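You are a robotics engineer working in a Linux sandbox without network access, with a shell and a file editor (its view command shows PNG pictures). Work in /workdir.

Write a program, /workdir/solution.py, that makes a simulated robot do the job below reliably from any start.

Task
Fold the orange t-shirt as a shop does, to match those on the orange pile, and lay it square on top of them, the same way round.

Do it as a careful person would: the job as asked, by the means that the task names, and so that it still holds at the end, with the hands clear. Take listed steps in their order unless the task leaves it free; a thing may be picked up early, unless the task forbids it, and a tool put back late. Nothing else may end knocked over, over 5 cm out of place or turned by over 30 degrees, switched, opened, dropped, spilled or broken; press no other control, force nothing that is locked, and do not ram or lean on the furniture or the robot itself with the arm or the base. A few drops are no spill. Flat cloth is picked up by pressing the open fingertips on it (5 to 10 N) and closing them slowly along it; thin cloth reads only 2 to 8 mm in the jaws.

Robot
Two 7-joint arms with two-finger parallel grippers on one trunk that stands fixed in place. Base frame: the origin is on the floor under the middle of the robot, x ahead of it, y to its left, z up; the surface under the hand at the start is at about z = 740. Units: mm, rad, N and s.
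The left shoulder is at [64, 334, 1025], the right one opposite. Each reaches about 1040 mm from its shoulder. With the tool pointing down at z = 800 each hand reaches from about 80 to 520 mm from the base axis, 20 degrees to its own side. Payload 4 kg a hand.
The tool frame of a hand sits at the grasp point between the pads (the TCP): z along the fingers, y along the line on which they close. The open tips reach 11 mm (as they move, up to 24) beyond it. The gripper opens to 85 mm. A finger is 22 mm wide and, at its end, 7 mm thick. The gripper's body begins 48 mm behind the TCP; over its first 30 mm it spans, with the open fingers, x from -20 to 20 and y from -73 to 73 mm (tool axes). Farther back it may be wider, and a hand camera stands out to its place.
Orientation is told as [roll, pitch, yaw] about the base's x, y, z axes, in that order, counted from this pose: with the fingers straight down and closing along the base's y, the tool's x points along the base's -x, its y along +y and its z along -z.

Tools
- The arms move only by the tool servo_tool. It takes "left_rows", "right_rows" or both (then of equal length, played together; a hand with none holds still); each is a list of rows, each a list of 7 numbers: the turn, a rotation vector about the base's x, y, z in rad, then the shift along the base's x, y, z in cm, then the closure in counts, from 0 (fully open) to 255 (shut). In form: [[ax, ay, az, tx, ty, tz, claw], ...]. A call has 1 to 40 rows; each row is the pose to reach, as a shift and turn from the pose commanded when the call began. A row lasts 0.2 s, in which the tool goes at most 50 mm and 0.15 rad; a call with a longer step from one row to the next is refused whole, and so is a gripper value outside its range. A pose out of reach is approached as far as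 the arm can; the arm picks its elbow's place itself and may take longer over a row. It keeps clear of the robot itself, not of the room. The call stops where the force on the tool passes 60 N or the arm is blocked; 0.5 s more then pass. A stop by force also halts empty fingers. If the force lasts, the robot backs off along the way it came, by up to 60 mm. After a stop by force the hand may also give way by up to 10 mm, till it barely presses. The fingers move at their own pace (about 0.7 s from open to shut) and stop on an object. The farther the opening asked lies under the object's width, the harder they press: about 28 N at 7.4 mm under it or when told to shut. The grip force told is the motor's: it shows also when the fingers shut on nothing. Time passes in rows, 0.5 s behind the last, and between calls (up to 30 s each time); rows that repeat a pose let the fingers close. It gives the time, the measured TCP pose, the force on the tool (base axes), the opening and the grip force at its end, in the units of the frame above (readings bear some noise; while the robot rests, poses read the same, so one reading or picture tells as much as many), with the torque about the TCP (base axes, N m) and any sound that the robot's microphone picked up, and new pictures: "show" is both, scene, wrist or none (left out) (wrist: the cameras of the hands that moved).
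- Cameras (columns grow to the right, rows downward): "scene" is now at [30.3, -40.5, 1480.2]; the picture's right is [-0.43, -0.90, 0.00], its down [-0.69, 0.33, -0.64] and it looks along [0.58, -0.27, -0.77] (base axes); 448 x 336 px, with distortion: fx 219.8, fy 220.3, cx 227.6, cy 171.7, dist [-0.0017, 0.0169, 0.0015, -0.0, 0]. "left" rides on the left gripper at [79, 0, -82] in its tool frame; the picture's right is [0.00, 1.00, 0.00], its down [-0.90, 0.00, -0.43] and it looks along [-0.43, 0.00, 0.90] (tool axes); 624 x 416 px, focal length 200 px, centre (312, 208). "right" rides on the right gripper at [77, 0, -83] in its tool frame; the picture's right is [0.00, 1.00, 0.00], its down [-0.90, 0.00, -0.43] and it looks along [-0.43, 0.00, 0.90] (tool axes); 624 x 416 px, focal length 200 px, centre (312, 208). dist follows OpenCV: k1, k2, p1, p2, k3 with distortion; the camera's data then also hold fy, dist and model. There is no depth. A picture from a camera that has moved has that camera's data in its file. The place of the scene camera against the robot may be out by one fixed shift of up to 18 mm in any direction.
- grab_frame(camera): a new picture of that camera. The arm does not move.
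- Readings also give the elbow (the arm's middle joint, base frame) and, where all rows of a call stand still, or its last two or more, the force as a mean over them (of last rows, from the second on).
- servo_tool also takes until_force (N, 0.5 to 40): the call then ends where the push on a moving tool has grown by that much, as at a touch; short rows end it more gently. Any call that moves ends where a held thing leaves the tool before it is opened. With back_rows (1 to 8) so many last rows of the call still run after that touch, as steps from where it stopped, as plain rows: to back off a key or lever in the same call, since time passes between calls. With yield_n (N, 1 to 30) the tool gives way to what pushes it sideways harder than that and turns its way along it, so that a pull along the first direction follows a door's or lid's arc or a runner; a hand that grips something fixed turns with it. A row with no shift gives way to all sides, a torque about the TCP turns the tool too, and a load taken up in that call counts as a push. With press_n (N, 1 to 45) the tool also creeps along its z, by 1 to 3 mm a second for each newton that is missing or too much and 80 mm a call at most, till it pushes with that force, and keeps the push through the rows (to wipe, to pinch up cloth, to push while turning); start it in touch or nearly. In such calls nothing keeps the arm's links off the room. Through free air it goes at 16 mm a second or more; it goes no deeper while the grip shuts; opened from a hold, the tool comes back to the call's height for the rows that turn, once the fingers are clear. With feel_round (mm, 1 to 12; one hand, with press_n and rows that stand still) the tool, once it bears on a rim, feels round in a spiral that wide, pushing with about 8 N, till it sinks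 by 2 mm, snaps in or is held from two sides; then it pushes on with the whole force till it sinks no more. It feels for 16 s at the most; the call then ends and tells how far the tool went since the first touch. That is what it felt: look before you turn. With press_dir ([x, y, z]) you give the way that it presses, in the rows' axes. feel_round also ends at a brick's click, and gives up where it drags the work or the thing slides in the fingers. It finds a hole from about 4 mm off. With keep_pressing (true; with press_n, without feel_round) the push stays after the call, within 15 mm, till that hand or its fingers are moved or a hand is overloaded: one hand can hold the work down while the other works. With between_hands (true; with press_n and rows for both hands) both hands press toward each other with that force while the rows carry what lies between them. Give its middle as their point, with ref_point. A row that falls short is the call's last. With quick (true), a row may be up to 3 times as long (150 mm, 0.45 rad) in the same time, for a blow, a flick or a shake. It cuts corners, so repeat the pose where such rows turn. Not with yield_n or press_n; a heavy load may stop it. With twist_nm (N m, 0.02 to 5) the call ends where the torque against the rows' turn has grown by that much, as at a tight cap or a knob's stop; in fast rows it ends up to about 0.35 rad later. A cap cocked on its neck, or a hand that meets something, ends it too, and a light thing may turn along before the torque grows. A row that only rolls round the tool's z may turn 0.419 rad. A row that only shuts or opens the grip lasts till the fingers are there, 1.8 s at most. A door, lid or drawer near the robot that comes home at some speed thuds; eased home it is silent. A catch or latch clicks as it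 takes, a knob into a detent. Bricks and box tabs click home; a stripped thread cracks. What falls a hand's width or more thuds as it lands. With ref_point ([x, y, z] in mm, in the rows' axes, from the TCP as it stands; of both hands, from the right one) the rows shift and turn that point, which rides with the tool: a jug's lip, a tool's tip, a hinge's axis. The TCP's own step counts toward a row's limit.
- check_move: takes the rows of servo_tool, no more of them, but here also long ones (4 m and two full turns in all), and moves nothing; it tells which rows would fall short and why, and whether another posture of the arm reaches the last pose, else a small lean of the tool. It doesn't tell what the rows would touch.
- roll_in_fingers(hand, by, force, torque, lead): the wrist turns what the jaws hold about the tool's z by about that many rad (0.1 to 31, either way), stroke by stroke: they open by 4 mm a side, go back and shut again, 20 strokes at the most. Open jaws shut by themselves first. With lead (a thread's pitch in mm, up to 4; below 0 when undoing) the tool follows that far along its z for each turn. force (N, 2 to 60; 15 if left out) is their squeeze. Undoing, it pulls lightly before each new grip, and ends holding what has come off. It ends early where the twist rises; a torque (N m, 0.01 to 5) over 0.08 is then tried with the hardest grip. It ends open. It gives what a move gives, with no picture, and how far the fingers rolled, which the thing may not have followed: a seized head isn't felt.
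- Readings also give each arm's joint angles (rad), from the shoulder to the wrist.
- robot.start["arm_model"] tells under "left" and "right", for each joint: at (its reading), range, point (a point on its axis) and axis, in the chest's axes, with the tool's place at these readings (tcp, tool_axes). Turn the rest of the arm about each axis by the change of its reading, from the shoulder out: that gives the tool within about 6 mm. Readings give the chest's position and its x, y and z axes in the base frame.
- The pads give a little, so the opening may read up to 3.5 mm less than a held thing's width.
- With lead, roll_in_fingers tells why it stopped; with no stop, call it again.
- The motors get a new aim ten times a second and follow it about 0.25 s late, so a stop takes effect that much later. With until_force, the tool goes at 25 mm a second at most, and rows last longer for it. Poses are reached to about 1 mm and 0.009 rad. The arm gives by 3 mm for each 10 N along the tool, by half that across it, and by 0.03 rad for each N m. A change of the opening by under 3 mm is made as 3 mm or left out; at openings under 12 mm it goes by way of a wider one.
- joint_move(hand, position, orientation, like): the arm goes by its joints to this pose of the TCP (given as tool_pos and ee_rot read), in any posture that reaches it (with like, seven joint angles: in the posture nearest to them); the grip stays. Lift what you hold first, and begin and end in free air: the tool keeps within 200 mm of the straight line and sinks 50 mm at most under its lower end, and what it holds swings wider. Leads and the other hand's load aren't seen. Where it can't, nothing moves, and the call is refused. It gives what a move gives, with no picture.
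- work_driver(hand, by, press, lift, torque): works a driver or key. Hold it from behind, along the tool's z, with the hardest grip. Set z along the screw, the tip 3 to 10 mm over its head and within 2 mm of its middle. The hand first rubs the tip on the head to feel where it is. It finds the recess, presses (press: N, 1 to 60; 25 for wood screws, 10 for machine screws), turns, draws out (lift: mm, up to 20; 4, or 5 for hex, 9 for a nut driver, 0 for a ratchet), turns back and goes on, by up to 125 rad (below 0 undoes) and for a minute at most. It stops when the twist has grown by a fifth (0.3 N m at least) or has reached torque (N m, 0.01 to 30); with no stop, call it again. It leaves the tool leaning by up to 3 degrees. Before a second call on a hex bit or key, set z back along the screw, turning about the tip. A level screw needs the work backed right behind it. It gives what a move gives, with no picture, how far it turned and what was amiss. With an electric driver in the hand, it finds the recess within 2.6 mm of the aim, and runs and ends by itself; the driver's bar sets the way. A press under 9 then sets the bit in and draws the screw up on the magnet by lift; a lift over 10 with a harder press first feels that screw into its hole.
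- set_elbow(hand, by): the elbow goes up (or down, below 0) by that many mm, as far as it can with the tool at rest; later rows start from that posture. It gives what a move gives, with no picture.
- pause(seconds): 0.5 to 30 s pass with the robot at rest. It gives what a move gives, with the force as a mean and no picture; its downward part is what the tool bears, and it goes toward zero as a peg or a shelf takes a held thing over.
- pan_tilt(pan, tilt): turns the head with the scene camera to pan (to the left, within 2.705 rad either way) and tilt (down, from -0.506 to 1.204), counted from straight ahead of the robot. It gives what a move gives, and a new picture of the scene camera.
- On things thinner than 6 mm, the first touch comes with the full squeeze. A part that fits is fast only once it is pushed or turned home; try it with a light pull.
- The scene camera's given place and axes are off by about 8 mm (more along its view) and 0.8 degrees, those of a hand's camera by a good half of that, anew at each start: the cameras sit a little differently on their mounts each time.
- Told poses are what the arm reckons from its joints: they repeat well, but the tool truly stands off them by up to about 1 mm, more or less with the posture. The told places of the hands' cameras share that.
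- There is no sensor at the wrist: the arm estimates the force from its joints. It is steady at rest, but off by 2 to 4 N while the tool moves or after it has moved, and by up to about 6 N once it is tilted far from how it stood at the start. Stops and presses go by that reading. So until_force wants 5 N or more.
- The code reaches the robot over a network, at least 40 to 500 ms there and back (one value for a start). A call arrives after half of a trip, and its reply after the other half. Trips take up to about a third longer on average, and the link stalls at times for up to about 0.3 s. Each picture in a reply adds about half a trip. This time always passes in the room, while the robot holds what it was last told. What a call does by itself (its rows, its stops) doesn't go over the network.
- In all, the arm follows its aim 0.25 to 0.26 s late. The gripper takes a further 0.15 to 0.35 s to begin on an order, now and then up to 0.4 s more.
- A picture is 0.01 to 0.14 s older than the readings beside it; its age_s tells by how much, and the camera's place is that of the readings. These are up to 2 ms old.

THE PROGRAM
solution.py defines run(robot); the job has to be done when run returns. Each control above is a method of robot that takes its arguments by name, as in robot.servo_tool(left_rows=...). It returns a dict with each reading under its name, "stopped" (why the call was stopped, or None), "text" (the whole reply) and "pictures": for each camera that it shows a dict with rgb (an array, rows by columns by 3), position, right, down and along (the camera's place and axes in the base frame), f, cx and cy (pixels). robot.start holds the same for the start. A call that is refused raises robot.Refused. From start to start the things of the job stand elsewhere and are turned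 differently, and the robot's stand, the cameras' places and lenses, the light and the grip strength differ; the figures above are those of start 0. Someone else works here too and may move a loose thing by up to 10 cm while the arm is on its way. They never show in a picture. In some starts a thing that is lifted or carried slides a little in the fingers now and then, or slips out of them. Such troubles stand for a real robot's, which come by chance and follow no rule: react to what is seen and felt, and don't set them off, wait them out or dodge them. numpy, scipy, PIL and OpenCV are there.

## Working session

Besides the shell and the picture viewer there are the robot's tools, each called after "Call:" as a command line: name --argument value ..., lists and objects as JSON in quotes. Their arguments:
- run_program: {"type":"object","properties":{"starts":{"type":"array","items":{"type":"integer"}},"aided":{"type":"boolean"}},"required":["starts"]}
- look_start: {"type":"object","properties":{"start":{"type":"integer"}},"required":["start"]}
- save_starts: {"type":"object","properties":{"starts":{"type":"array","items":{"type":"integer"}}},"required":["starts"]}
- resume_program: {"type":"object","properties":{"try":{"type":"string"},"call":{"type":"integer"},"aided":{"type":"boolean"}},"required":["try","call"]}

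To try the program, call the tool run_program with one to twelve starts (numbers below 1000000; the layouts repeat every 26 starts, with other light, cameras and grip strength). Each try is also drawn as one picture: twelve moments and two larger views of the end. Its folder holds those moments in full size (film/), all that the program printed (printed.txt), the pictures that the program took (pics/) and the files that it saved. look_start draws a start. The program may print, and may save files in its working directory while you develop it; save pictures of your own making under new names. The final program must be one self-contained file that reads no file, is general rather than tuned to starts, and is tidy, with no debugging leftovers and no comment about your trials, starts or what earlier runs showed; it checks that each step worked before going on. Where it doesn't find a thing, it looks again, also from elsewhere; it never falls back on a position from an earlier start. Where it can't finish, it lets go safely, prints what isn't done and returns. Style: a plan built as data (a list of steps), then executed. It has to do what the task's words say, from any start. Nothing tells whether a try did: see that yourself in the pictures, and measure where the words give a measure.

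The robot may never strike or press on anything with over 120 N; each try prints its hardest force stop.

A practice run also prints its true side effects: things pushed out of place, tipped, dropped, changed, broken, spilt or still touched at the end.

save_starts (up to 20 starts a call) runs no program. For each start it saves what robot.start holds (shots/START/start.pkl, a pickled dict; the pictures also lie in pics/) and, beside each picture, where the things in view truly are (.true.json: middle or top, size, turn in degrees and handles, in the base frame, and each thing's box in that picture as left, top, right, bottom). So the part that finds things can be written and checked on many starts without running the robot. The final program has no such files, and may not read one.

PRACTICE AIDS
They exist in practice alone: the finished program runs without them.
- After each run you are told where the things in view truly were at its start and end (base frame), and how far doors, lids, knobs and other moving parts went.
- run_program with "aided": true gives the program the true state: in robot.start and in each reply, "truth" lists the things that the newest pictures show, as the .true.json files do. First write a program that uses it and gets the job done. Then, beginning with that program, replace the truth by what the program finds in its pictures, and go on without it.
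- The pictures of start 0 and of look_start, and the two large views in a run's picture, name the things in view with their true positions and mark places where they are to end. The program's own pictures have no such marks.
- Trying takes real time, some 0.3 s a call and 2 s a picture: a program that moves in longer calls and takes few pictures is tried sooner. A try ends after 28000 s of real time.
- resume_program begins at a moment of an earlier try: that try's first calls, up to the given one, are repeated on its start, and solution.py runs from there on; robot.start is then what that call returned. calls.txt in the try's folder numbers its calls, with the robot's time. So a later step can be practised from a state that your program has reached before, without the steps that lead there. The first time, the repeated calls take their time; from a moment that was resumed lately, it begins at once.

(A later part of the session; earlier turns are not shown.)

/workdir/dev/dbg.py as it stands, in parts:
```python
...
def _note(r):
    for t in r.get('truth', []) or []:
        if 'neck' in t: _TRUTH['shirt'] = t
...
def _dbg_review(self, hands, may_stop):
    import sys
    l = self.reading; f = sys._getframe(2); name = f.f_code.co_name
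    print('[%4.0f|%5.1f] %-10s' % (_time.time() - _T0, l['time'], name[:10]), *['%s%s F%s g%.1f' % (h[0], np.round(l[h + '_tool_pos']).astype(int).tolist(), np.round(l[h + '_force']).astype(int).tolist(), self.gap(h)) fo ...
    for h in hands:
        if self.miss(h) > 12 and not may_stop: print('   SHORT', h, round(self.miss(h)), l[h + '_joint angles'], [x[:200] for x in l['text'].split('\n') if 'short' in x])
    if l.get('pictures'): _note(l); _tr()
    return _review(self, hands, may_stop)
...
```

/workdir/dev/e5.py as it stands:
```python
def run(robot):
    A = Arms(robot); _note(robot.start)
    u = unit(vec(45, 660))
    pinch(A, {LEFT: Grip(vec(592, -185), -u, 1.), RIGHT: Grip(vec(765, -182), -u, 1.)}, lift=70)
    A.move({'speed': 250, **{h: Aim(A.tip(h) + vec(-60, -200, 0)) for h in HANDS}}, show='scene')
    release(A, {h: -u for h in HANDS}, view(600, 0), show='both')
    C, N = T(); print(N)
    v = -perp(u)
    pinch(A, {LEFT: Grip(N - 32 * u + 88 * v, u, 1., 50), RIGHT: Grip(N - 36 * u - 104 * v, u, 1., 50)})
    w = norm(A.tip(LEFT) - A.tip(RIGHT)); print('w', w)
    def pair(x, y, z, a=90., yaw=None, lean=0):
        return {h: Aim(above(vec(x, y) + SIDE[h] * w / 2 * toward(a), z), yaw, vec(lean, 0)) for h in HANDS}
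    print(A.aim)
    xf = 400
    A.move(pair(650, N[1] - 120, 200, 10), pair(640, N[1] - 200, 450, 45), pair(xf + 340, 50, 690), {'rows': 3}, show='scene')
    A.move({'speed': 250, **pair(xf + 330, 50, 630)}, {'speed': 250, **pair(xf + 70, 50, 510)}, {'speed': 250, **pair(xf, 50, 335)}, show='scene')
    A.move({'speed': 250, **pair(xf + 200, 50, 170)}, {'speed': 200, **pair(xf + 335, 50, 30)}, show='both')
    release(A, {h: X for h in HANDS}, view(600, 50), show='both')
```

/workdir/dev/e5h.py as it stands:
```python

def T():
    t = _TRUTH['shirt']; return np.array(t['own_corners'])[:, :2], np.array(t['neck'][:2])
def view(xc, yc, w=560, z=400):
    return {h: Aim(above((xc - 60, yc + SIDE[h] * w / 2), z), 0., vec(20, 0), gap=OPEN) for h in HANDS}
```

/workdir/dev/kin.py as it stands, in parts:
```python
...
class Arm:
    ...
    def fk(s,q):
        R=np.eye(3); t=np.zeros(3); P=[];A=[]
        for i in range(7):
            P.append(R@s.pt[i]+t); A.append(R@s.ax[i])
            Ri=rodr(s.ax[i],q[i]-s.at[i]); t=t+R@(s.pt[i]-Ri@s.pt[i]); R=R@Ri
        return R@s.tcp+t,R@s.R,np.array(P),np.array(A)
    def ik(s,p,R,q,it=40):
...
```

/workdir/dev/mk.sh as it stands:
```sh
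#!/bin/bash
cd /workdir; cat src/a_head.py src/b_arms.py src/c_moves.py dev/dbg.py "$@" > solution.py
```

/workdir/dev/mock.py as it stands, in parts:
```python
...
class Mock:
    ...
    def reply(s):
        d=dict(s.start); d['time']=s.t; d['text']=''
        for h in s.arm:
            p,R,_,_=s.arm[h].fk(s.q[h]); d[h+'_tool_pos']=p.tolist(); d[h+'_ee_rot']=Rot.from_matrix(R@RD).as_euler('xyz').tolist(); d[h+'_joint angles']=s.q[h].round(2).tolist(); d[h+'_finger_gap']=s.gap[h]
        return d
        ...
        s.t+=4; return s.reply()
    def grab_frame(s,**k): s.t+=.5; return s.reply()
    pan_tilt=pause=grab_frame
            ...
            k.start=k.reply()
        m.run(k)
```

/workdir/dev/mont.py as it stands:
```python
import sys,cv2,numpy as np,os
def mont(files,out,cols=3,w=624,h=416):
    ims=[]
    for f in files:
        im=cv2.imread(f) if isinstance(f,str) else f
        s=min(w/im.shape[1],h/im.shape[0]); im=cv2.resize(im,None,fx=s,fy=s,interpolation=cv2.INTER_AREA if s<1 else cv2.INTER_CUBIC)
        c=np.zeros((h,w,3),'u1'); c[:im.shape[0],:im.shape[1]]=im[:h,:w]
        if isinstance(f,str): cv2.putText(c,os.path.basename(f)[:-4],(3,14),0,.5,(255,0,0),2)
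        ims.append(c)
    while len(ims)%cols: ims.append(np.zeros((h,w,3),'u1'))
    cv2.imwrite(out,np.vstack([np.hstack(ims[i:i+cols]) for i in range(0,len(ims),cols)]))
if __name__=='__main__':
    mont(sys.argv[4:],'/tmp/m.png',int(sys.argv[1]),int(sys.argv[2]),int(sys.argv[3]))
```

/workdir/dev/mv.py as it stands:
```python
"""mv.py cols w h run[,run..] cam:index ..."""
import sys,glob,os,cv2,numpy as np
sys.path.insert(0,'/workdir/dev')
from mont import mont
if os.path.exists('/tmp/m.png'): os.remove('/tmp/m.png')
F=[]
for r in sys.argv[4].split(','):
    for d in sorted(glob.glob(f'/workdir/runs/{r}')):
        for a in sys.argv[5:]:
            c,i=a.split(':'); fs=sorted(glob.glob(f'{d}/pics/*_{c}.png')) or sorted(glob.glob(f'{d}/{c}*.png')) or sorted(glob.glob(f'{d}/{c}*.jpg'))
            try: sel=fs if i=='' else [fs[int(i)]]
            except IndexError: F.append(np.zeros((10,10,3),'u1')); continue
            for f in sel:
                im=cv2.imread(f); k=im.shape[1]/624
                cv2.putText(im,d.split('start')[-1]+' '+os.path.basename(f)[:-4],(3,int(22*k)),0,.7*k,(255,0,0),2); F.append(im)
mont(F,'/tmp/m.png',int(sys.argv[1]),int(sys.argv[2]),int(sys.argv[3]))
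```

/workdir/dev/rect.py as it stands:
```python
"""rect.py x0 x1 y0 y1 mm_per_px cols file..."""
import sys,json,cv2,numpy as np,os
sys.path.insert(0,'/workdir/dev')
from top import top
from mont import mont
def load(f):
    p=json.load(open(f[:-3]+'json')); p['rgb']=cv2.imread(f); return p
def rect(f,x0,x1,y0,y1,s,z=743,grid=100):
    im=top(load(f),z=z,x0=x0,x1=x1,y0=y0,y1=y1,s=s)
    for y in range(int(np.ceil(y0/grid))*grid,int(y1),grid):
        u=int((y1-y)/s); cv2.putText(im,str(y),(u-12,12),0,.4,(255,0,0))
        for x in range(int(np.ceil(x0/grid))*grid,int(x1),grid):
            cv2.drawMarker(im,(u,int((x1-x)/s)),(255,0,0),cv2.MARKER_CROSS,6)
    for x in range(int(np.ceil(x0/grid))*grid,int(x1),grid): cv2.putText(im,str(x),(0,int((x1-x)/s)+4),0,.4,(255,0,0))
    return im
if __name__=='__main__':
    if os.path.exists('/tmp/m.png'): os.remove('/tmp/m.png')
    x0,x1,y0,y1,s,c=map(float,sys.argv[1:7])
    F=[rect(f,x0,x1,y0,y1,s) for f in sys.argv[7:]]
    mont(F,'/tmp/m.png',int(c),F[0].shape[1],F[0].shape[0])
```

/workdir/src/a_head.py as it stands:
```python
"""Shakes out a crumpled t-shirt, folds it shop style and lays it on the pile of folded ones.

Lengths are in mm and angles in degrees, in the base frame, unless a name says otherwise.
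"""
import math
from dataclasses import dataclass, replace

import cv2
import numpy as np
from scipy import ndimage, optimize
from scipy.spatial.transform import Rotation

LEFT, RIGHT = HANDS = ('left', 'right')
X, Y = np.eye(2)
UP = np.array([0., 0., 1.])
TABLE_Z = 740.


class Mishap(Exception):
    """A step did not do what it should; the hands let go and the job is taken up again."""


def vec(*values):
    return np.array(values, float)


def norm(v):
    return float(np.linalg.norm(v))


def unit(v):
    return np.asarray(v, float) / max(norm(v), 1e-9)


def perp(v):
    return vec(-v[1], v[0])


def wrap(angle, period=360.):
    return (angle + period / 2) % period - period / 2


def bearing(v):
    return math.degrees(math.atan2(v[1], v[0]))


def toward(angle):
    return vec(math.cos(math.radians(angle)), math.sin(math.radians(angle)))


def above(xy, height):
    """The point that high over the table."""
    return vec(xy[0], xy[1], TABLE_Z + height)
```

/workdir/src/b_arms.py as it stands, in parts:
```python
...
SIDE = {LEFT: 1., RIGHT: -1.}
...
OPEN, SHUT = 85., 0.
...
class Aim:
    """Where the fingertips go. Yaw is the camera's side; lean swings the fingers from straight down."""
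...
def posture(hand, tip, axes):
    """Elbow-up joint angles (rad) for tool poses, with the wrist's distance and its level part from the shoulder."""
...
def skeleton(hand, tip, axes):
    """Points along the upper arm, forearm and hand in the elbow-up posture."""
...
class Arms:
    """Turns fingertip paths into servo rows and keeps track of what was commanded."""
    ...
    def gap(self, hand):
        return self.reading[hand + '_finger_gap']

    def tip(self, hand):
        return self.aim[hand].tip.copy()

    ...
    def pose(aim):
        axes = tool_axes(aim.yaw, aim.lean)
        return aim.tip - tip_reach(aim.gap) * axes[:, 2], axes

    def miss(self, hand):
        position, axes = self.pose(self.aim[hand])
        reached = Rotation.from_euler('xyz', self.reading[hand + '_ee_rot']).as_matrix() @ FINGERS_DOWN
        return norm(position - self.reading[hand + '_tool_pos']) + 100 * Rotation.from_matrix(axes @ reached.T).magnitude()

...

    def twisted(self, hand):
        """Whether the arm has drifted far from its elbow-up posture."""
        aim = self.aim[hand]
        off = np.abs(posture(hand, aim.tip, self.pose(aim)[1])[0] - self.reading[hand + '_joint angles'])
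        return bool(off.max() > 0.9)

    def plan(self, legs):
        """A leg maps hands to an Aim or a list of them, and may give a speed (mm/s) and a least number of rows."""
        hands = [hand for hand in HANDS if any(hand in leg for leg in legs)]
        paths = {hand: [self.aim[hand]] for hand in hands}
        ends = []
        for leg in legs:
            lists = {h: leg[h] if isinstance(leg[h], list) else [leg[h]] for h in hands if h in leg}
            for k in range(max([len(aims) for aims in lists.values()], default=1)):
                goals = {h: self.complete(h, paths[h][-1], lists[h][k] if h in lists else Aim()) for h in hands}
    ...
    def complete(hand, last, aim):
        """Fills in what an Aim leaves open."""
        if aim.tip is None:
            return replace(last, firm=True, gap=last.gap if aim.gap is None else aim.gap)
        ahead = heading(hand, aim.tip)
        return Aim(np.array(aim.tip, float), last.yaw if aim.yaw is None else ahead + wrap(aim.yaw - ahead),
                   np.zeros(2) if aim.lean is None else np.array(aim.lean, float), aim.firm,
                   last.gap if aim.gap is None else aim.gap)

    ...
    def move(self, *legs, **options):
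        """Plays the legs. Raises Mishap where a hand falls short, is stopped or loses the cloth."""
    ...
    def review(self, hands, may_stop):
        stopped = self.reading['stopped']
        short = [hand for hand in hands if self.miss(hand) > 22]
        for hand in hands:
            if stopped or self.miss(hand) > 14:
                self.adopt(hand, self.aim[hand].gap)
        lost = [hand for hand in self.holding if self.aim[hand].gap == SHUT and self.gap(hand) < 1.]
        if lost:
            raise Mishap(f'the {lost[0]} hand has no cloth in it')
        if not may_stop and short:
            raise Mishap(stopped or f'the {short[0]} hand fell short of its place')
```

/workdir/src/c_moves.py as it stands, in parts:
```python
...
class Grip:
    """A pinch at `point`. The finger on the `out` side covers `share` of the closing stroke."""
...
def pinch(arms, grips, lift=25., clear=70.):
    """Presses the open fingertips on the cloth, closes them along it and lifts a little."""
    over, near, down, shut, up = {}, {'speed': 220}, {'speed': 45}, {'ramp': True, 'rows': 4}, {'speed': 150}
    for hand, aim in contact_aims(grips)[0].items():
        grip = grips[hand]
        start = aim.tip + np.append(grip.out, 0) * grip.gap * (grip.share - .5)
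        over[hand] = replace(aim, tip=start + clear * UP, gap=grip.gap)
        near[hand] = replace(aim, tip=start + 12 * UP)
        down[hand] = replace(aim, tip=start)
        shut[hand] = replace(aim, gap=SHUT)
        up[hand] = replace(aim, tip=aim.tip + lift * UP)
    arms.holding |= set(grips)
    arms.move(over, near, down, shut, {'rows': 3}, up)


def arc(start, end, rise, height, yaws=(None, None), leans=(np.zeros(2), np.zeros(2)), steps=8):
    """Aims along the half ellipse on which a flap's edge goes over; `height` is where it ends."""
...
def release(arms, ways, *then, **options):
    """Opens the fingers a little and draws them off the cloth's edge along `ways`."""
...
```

View /tmp/m.png

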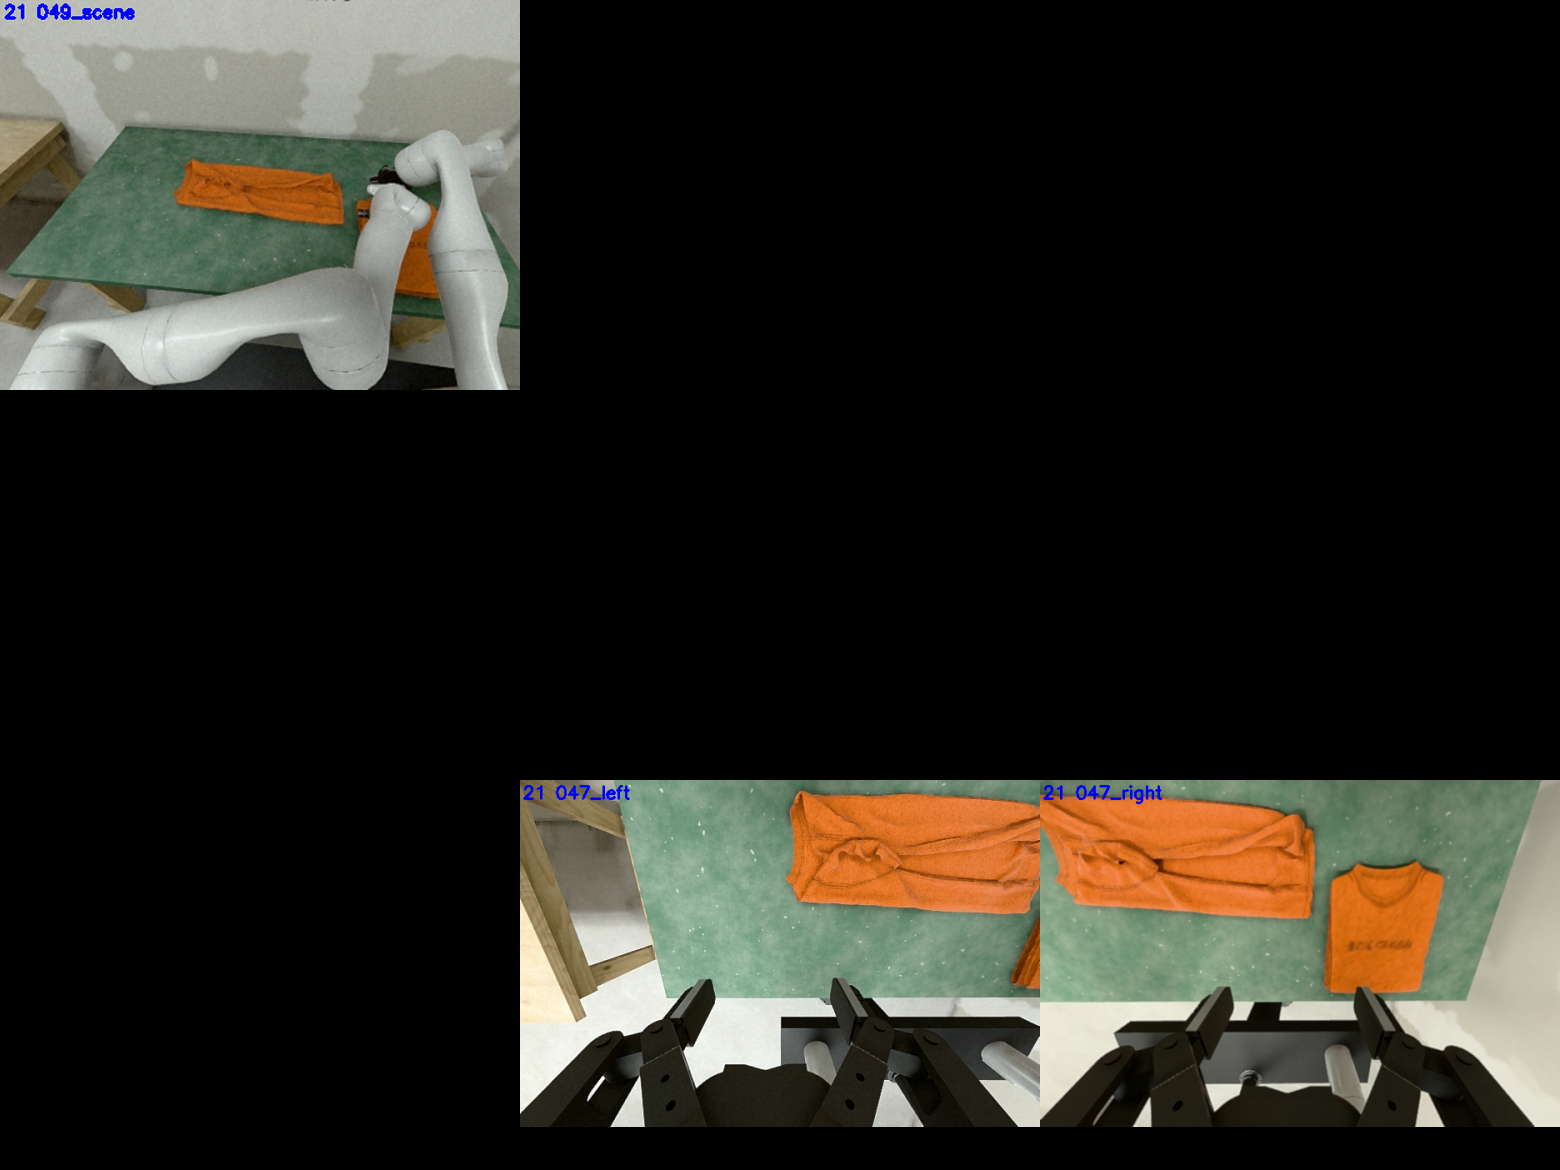

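```bash
cd /workdir; python3 - <<'EOF'
s=open('src/b_arms.py').read()
a=s.index('    def twisted'); b=s.index('    def plan')
s=s[:a]+'''    def raise_elbows(self, slack=30.):
        """Lifts an elbow that has drifted to the side, where it would be in the other arm's way."""
        for hand, aim in self.aim.items():
            sunk = skeleton(hand, aim.tip, self.pose(aim)[1])[3, 2] - self.reading[hand + '_elbow'][2]
            if sunk > slack:
                self.reading = self.robot.set_elbow(hand=hand, by=float(sunk))

'''+s[b:]
s=s.replace('''        short = [hand for hand in hands if self.miss(hand) > 22]
        for hand in hands:
            if stopped or self.miss(hand) > 14:
''','''        cut = 'out of reach' in self.reading['text']
        short = [hand for hand in hands if self.miss(hand) > 22 or abs(self.gap(hand) - self.aim[hand].gap) > 25]
        for hand in hands:
            if stopped or cut or self.miss(hand) > 14:
''')
open('src/b_arms.py','w').write(s)
s=open('src/c_moves.py').read()
s=s.replace("""    arms.holding |= set(grips)
    arms.move(over, near,""","""    arms.move(over)
    arms.raise_elbows()
    arms.holding |= set(grips)
    arms.move(near,""")
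open('src/c_moves.py','w').write(s)
s=open('dev/dbg.py').read()
s=s.replace("if self.miss(h) > 12 and not may_stop:","if (self.miss(h) > 12 and not may_stop) or h + ' hand out of reach' in l['text']:").replace("[x[:200] for x in l['text'].split('\\n') if 'short' in x]","[x[55:200] for x in l['text'].split('\\n') if 'short' in x and x.startswith(h)]")
s+='''_raise = Arms.raise_elbows
def _dbg_raise(self, *a):
    t = self.reading['time']; e = [self.reading[h + '_elbow'] for h in HANDS]; _raise(self, *a)
    if self.reading['time'] > t: print('      elbows %.1f s' % (self.reading['time'] - t), np.round(e).astype(int).tolist(), '->', np.round([self.reading[h + '_elbow'] for h in HANDS]).astype(int).tolist())
Arms.raise_elbows = _dbg_raise
'''
open('dev/dbg.py','w').write(s)
s=open('dev/mock.py').read()
s=s.replace("d[h+'_finger_gap']=s.gap[h]","d[h+'_finger_gap']=s.gap[h]; d[h+'_elbow']=s.arm[h].fk(s.q[h])[2][3].tolist()")
s=s.replace("    def grab_frame(","""    def set_elbow(s,hand,by):
        p,R,_,_=s.arm[hand].fk(s.q[hand]); s.q[hand]=s.arm[hand].ik(p,R,s.m.posture(hand,p+24*R[:,2],R)[0])[0]; s.t+=2; return s.reply()
    def grab_frame(""").replace("        m.run(k)","        k.m=m; m.run(k)")
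open('dev/mock.py','w').write(s)
s=open('dev/e5.py').read()
s=s.replace("    u = unit(vec(45, 660))\n","    u = unit(vec(45, 660))\n    A.raise_elbows()\n").replace("vec(-60, -200, 0)","vec(-30, -150, 0)")
open('dev/e5.py','w').write(s)
EOF
dev/mk.sh dev/e5h.py dev/e5.py; python3 dev/mock.py 21:r 2>&1| grep -v "  T " | head -8
```

```text
   MOCK joint speed left 3.36
   MOCK arms near 131
[   0|  2.6] pinch      l[574, -206, 831] F[0, 0, 0] g45.0 r[759, -204, 832] F[0, 0, 0] g45.0  pic
      elbows 2.0 s [[85, -66, 1166], [399, -205, 1241]] -> [[236, 18, 1246], [399, -205, 1241]]
   MOCK arms near 141
[   0|  8.3] pinch      l[574, -184, 832] F[0, 0, 0] g4.0 r[760, -182, 834] F[0, 0, 0] g4.0  pic
   MOCK arms near 172
[   0| 10.0] run        l[542, -329, 829] F[0, 0, 0] g4.0 r[725, -342, 830] F[0, 0, 0] g4.0  pic
```

Call:
resume_program --try "011_start21" --call 27 --aided true

```text
start 21: the program crashed; ended at 156 s after 9 calls; force stops 0; side effects: cs tee is still touched; picture: runs/015_start21/film.png
truly, at the start (base frame, mm): orange t-shirt middle [513.0, 13.0, 781.0], its own corners (two of the hem, then the upper outer ends) [[371.0, 23.0, 742.0], [509.0, 31.0, 741.0], [449.0, -82.0, 743.0], [427.0, 73.0, 741.0]], the middle of its top edge [652.0, 38.0, 749.0], 13% lying open; folded orange t-shirt middle [516.0, -412.0, 769.0], turned -89.0 degrees; folded orange t-shirt middle [522.0, -408.0, 749.0], turned -91.0 degrees
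truly, at the end (base frame, mm): orange t-shirt middle [732.0, 45.0, 1132.0], its own corners (two of the hem, then the upper outer ends) [[775.0, 68.0, 790.0], [691.0, -86.0, 767.0], [758.0, -59.0, 1202.0], [709.0, 106.0, 1287.0]], the middle of its top edge [719.0, 87.0, 1431.0], 7% lying open
ic
      T [[750, -346, 822], [588, -355, 834], [688, 112, 757], [729, 173, 745]] neck [716, 282, 742] open 0.44 top 834.0
[ 133|138.3] release    l[534, 281, 1150] F[0, -1, -1] g85.2 r[535, -281, 1150] F[-1, -1, -3] g85.2  pic
      T [[757, -354, 742], [599, -365, 793], [688, 112, 757], [729, 173, 745]] neck [716, 282, 742] open 0.46 top 806.0
[716. 282.]
[ 137|142.0] pinch      l[794, 270, 833] F[2, 0, 0] g50.4 r[593, 280, 829] F[0, 2, -2] g50.4  
      elbows 5.1 s [[396, 268, 1270], [102, 81, 943]] -> [[396, 268, 1270], [177, 62, 1126]]
[ 173|150.7] pinch      l[791, 245, 790] F[1, 0, -1] g4.5 r[589, 255, 785] F[-1, 0, -2] g3.9  
w 192.10810624763158
{'left': Aim(tip=array([801.61940054, 244.08801968, 767.47410307]), yaw=np.float64(-3.9004937423818893), lean=array([23.94440862, -1.63257332]), firm=True, gap=0.0), 'right': Aim(tip=array([609.79203599, 253.15787143, 772.52627944]), yaw=np.float64(-3.900493742381883), lean=array([59.86102156, -4.08143329]), firm=True, gap=0.0)}
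[ 234|156.2] run        l[722, 154, 1444] F[-1, -1, 1] g4.5 r[722, -56, 1442] F[-3, 0, -4] g3.9  pic
   SHORT left 120 [0.178, 0.585, 0.106, 0.103, -0.298, 1.496, -0.188] ['n: row 13 (row 13: joint 4 at its end (1 is at the shoulder); short by 2.0 mm and 0.087 rad)']
   SHORT right 126 [-2.857, -0.646, -2.608, 0.033, -0.733, 1.459, -0.422] ['an: row 13 (row 13: joint 4 at its end (1 is at the shoulder); short by 3.0 mm and 0.087 rad)']
      T [[777, 67, 791], [691, -93, 767], [761, -58, 1202], [710, 106, 1287]] neck [719, 87, 1431] open 0.08 top 1449.0
Traceback (most recent call last):
  File "solution.py", line 429, in run
    A.move(pair(650, N[1] - 120, 200, 10), pair(640, N[1] - 200, 450, 45), pair(xf + 340, 50, 690), {'rows': 3}, show='scene')
    ~~~~~~^^^^^^^^^^^^^^^^^^^^^^^^^^^^^^^^^^^^^^^^^^^^^^^^^^^^^^^^^^^^^^^^^^^^^^^^^^^^^^^^^^^^^^^^^^^^^^^^^^^^^^^^^^^^^^^^^^^^
  File "solution.py", line 291, in move
    self.review(rows, 'until_force' in options)
    ~~~~~~~~~~~^^^^^^^^^^^^^^^^^^^^^^^^^^^^^^^^
  File "solution.py", line 402, in _dbg_review
    return _review(self, hands, may_stop)
  File "solution.py", line 305, in review
    raise Mishap(stopped or f'the {short[0]} hand fell short of its place')
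<run_path>.Mishap: the left hand fell short of its place
```

```bash
cd /workdir; sed -i 's/return replace(last, firm=True, gap=last.gap if aim.gap is None else aim.gap)/return replace(last, gap=last.gap if aim.gap is None else aim.gap)/' src/b_arms.py; tail -4 runs/015_start21/calls.txt; head -8 runs/015_start21/printed.txt | cut -c1-170
cat > dev/e5.py <<'EOF'
def run(robot):
    A = Arms(robot); _note(robot.start); A.holding = set(HANDS)
    for h in HANDS: A.aim[h].gap = SHUT
    w = 192
    def pair(x, y, z, a=90., yaw=None, lean=0):
        return {h: Aim(above(vec(x, y) + SIDE[h] * w / 2 * toward(a), z), yaw, vec(lean, 0)) for h in HANDS}
    xf = 400
    A.move(pair(xf + 340, 50, 690, lean=50), {'rows': 3}, show='scene')
    A.move({'speed': 250, **pair(xf + 330, 50, 630)}, {'speed': 250, **pair(xf + 70, 50, 510)}, {'speed': 250, **pair(xf, 50, 335)}, show='scene')
    A.move({'speed': 250, **pair(xf + 200, 50, 170)}, {'speed': 200, **pair(xf + 335, 50, 30)}, show='both')
    release(A, {h: X for h in HANDS}, view(600, 50), show='both')
EOF
dev/mk.sh dev/e5h.py dev/e5.py
```

```text
33 142.0 s servo_tool
34 147.1 s set_elbow
35 150.7 s servo_tool
36 156.2 s servo_tool
      elbows 2.4 s [[197, 355, 1422], [191, -133, 1373]] -> [[197, 355, 1422], [185, -227, 1413]]
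[  43|127.8] pinch      l[574, -206, 831] F[0, -1, 0] g45.3 r[759, -204, 832] F[-2, 2, -3] g45.3  
[  77|131.8] pinch      l[574, -182, 832] F[0, 0, 0] g3.6 r[760, -181, 834] F[2, 3, -3] g6.9  
[ 104|133.6] run        l[543, -328, 828] F[0, 0, 1] g3.6 r[726, -342, 830] F[-4, 0, -3] g6.3  pic
      T [[750, -346, 822], [588, -355, 834], [688, 112, 757], [729, 173, 745]] neck [716, 282, 742] open 0.44 top 834.0
[ 133|138.3] release    l[534, 281, 1150] F[0, -1, -1] g85.2 r[535, -281, 1150] F[-1, -1, -3] g85.2  pic
      T [[757, -354, 742], [599, -365, 793], [688, 112, 757], [729, 173, 745]] neck [716, 282, 742] open 0.46 top 806.0
[716. 282.]
```

Call:
resume_program --try "015_start21" --call 36 --aided true

```text
start 21: the program ran to its end; ended at 169 s after 4 calls; force stops 0; side effects: none; picture: runs/016_start21/film.png
truly, at the start (base frame, mm): orange t-shirt middle [513.0, 13.0, 781.0], its own corners (two of the hem, then the upper outer ends) [[371.0, 23.0, 742.0], [509.0, 31.0, 741.0], [449.0, -82.0, 743.0], [427.0, 73.0, 741.0]], the middle of its top edge [652.0, 38.0, 749.0], 13% lying open; folded orange t-shirt middle [516.0, -412.0, 769.0], turned -89.0 degrees; folded orange t-shirt middle [522.0, -408.0, 749.0], turned -91.0 degrees
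truly, at the end (base frame, mm): orange t-shirt middle [566.0, 50.0, 755.0], its own corners (two of the hem, then the upper outer ends) [[715.0, 111.0, 747.0], [706.0, -103.0, 742.0], [552.0, -56.0, 745.0], [593.0, 138.0, 755.0]], the middle of its top edge [734.0, 83.0, 744.0], 30% lying open; folded orange t-shirt middle [516.0, -412.0, 769.0], turned -89.0 degrees; folded orange t-shirt middle [522.0, -408.0, 749.0], turned -91.0 degrees
[ 201|158.3] run        l[721, 157, 1440] F[-1, 0, 2] g4.5 r[719, -54, 1439] F[0, 0, -4] g3.9  pic
      T [[785, 83, 790], [729, -79, 762], [774, -62, 1203], [712, 106, 1279]] neck [718, 86, 1429] open 0.07 top 1450.0
[ 224|161.3] run        l[396, 149, 1098] F[1, 0, 0] g4.5 r[396, -50, 1099] F[-2, 2, -2] g3.9  pic
      T [[689, 113, 754], [690, -103, 742], [406, -70, 860], [353, 95, 921]] neck [386, 86, 1086] open 0.31 top 1100.0
[ 262|164.9] run        l[731, 150, 795] F[1, 0, 1] g4.5 r[731, -50, 794] F[0, 1, -1] g3.6  pic
      T [[716, 111, 748], [706, -103, 742], [553, -56, 745], [594, 138, 754]] neck [724, 87, 783] open 0.3 top 797.0
[ 292|168.9] release    l[536, 332, 1152] F[0, 0, 1] g85.2 r[536, -232, 1151] F[-1, 1, -1] g85.2  pic
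      T [[715, 111, 747], [706, -103, 742], [552, -56, 745], [593, 138, 755]] neck [734, 83, 744] open 0.3 top 793.0
```

```bash
cd /workdir; python3 dev/mv.py 3 520 390 '016_start21' scene:1 scene:2 scene:3 scene:4 left:-1 right:-1
```

```text
(no output)
```

View /tmp/m.png

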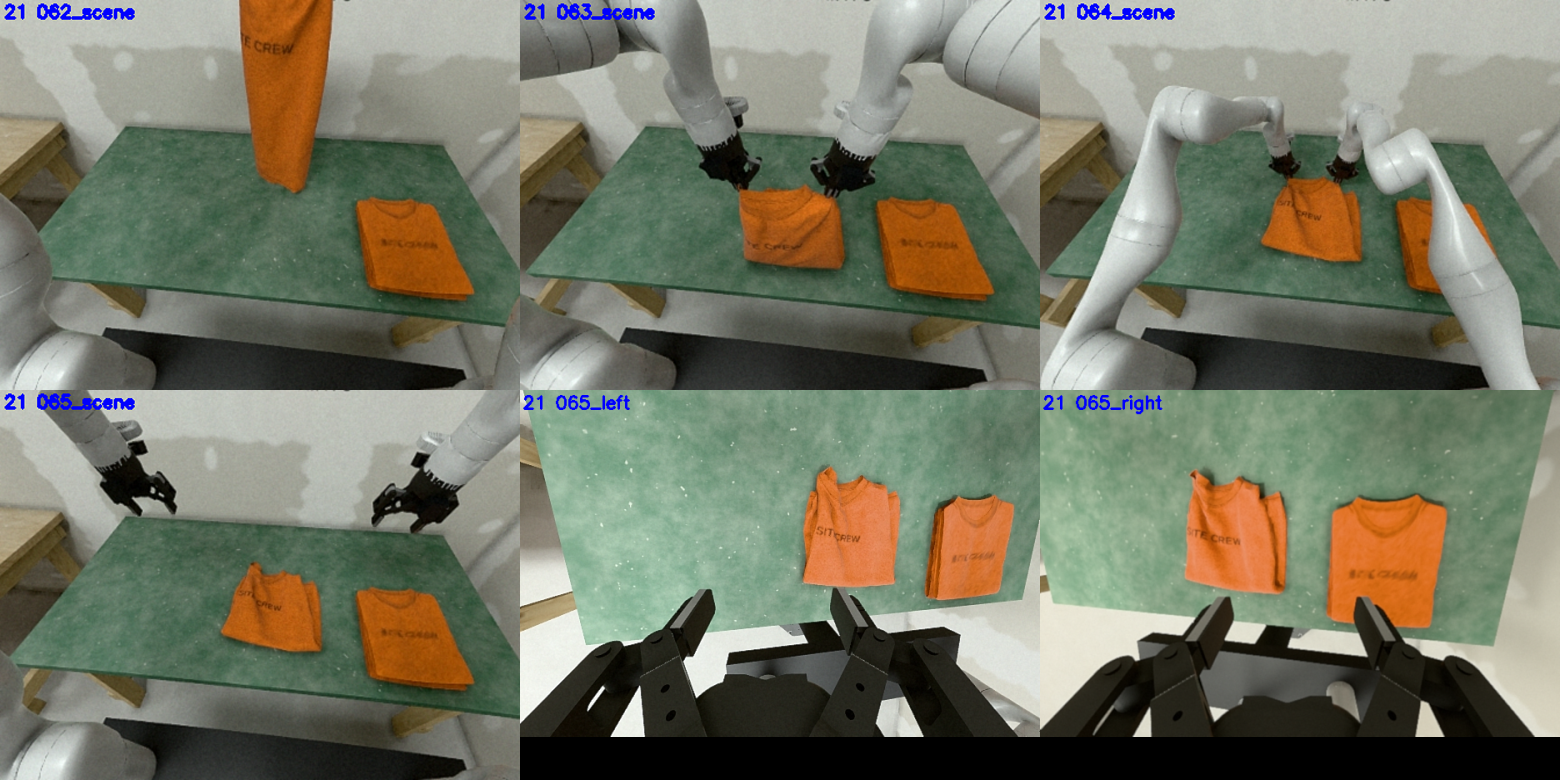

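```bash
cd /workdir; python3 dev/rect.py 280 820 -620 260 1.1 2 runs/016_start21/pics/065_left.png runs/016_start21/pics/065_right.png; cp /tmp/m.png /tmp/a.png; python3 dev/mv.py 3 520 350 '016_start21' left:-2 right:-2; python3 - <<'EOF'
import cv2,numpy as np
a=cv2.imread('/tmp/a.png'); b=cv2.imread('/tmp/m.png'); w=max(a.shape[1],b.shape[1]); p=lambda i:np.pad(i,((0,0),(0,w-i.shape[1]),(0,0)))
cv2.imwrite('/tmp/m.png',np.vstack([p(a),p(b)]))
EOF
```

```text
(no output)
```

View /tmp/m.png

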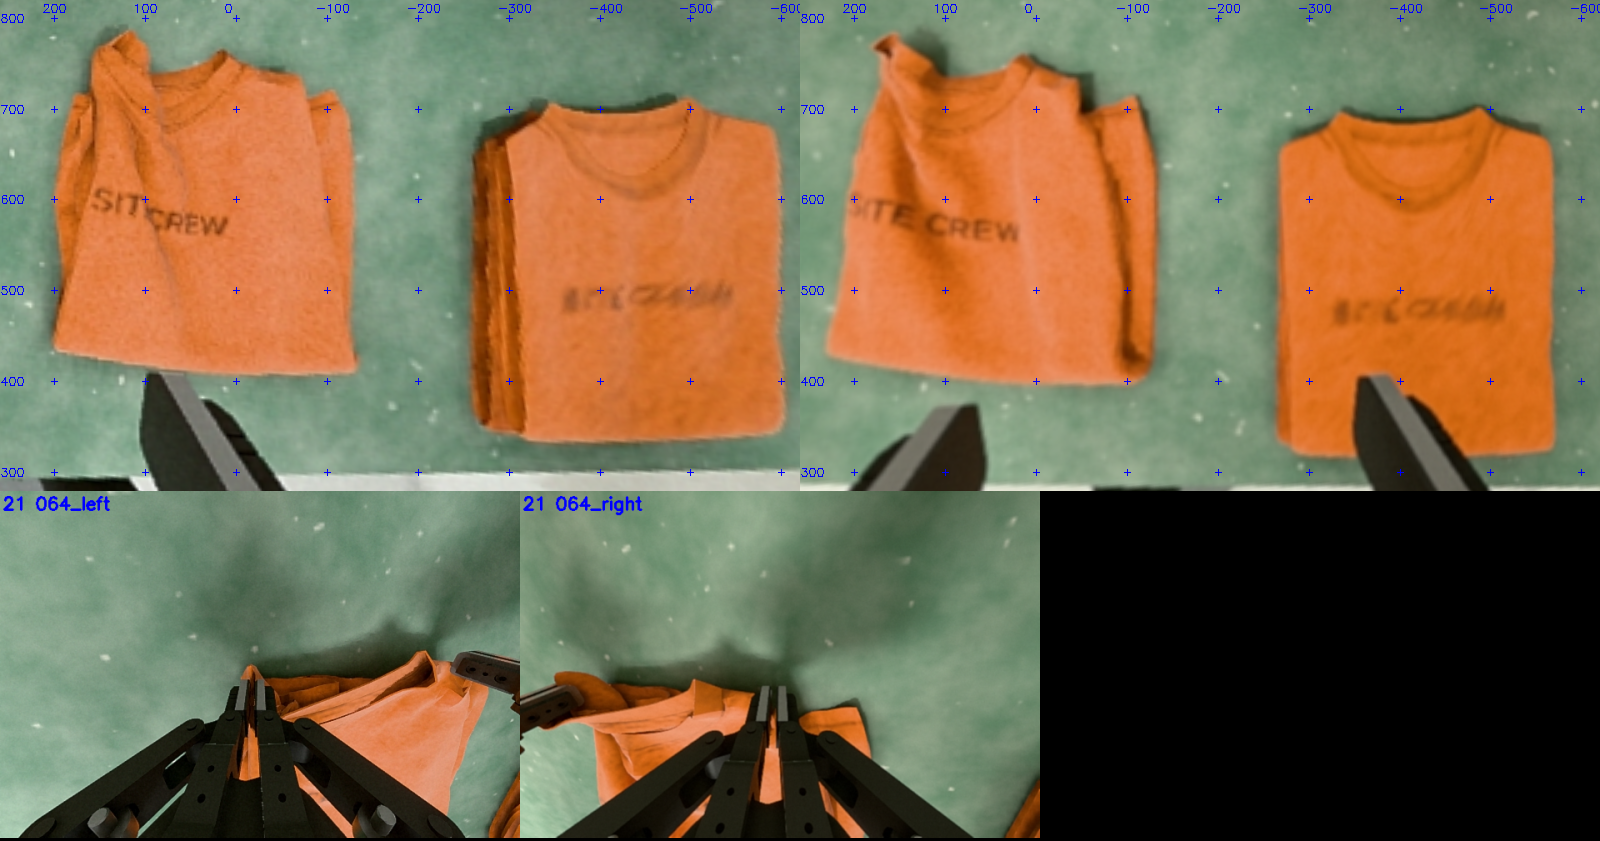

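```bash
cd /workdir; cat > dev/e5.py <<'EOF'
def run(robot):
    A = Arms(robot); _note(robot.start)
    u = unit(vec(45, 660)); v = -perp(u)
    A.raise_elbows()
    G = {RIGHT: Grip(vec(594, -185), -u, 1.), LEFT: Grip(vec(768, -186), -u, 1.)}
    pinch(A, G, lift=70)
    A.move({'speed': 250, **{h: Aim(A.tip(h) - np.append(130 * u, 0)) for h in HANDS}}, show='scene')
    C, N = T(); fold = N + (20 - 372 + 8) * u
    legs = {}
    for h in HANDS:
        p = A.tip(h)[:2]; d = (fold - p) @ u
        legs[h] = arc(p, p + (2 * d - 12) * u, .8 * d, 28, steps=10)[1:]
    A.move({'speed': 300, **legs}, show='scene')
    release(A, {h: u for h in HANDS}, view(620, 100), show='both')
    A.raise_elbows()
    def at(y, z): return {RIGHT: Aim(above((519, y), z), -90., vec(0, 0), gap=OPEN)}
    A.move(at(-595, 200), {'speed': 200, **at(-595, 8)}, {'speed': 120, **at(-415, 8)}, {'speed': 150, **at(-435, 8)}, at(-435, 150), view(620, 100), show='both')
    for t in A.reading['truth']:
        if t['name'].startswith('folded'): print('    pile', t['centre'], t['yaw'])
EOF
dev/mk.sh dev/e5h.py dev/e5.py; python3 dev/mock.py 21:r 2>&1| grep -v "  T " | head -6
```

```text
   MOCK joint speed left 3.25
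   MOCK joint speed right 2.75
   MOCK arms near 110
[   0|  2.6] pinch      l[753, -207, 833] F[0, 0, 0] g45.0 r[579, -207, 833] F[0, 0, 0] g45.0  pic
   MOCK arms near 101
[   0|  6.3] pinch      l[754, -185, 834] F[0, 0, 0] g4.0 r[580, -184, 834] F[0, 0, 0] g4.0  pic
```

Call:
resume_program --try "011_start21" --call 27 --aided true

```text
start 21: the program crashed; ended at 137 s after 4 calls; force stops 0; side effects: cs tee is still touched; picture: runs/017_start21/film.png
truly, at the start (base frame, mm): orange t-shirt middle [513.0, 13.0, 781.0], its own corners (two of the hem, then the upper outer ends) [[371.0, 23.0, 742.0], [509.0, 31.0, 741.0], [449.0, -82.0, 743.0], [427.0, 73.0, 741.0]], the middle of its top edge [652.0, 38.0, 749.0], 13% lying open; folded orange t-shirt middle [516.0, -412.0, 769.0], turned -89.0 degrees; folded orange t-shirt middle [522.0, -408.0, 749.0], turned -91.0 degrees
truly, at the end (base frame, mm): orange t-shirt middle [701.0, 12.0, 754.0], its own corners (two of the hem, then the upper outer ends) [[775.0, -326.0, 800.0], [618.0, -288.0, 813.0], [713.0, 142.0, 757.0], [756.0, 199.0, 745.0]], the middle of its top edge [748.0, 308.0, 742.0], 44% lying open; folded orange t-shirt middle [516.0, -412.0, 769.0], turned -89.0 degrees; folded orange t-shirt middle [522.0, -408.0, 749.0], turned -91.0 degrees
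      elbows 2.5 s [[197, 355, 1422], [191, -133, 1373]] -> [[197, 355, 1422], [185, -229, 1414]]
[  30|128.6] pinch      l[754, -207, 832] F[1, -1, 0] g45.3 r[579, -207, 833] F[-1, 2, -2] g45.3  
[  64|132.9] pinch      l[753, -185, 835] F[0, -1, 1] g4.5 r[580, -183, 834] F[0, 1, -3] g4.8  
[  95|136.6] run        l[751, -296, 827] F[-1, 0, 4] g4.5 r[576, -286, 823] F[-2, -2, -3] g4.5  pic
   SHORT right 48 [-3.06, -1.297, -2.178, 1.981, 1.194, -2.046, 1.775] ['an: row 6 (row 6: joint 1, 6 at its end (1 is at the shoulder); short by 47.0 mm and 0.0 rad)']
      T [[775, -326, 800], [618, -288, 813], [713, 142, 757], [756, 199, 745]] neck [748, 308, 742] open 0.44 top 827.0
Traceback (most recent call last):
  File "solution.py", line 420, in run
    A.move({'speed': 250, **{h: Aim(A.tip(h) - np.append(130 * u, 0)) for h in HANDS}}, show='scene')
    ~~~~~~^^^^^^^^^^^^^^^^^^^^^^^^^^^^^^^^^^^^^^^^^^^^^^^^^^^^^^^^^^^^^^^^^^^^^^^^^^^^^^^^^^^^^^^^^^^
  File "solution.py", line 291, in move
    self.review(rows, 'until_force' in options)
    ~~~~~~~~~~~^^^^^^^^^^^^^^^^^^^^^^^^^^^^^^^^
  File "solution.py", line 402, in _dbg_review
    return _review(self, hands, may_stop)
  File "solution.py", line 305, in review
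    raise Mishap(stopped or f'the {short[0]} hand fell short of its place')
<run_path>.Mishap: the right hand fell short of its place
```

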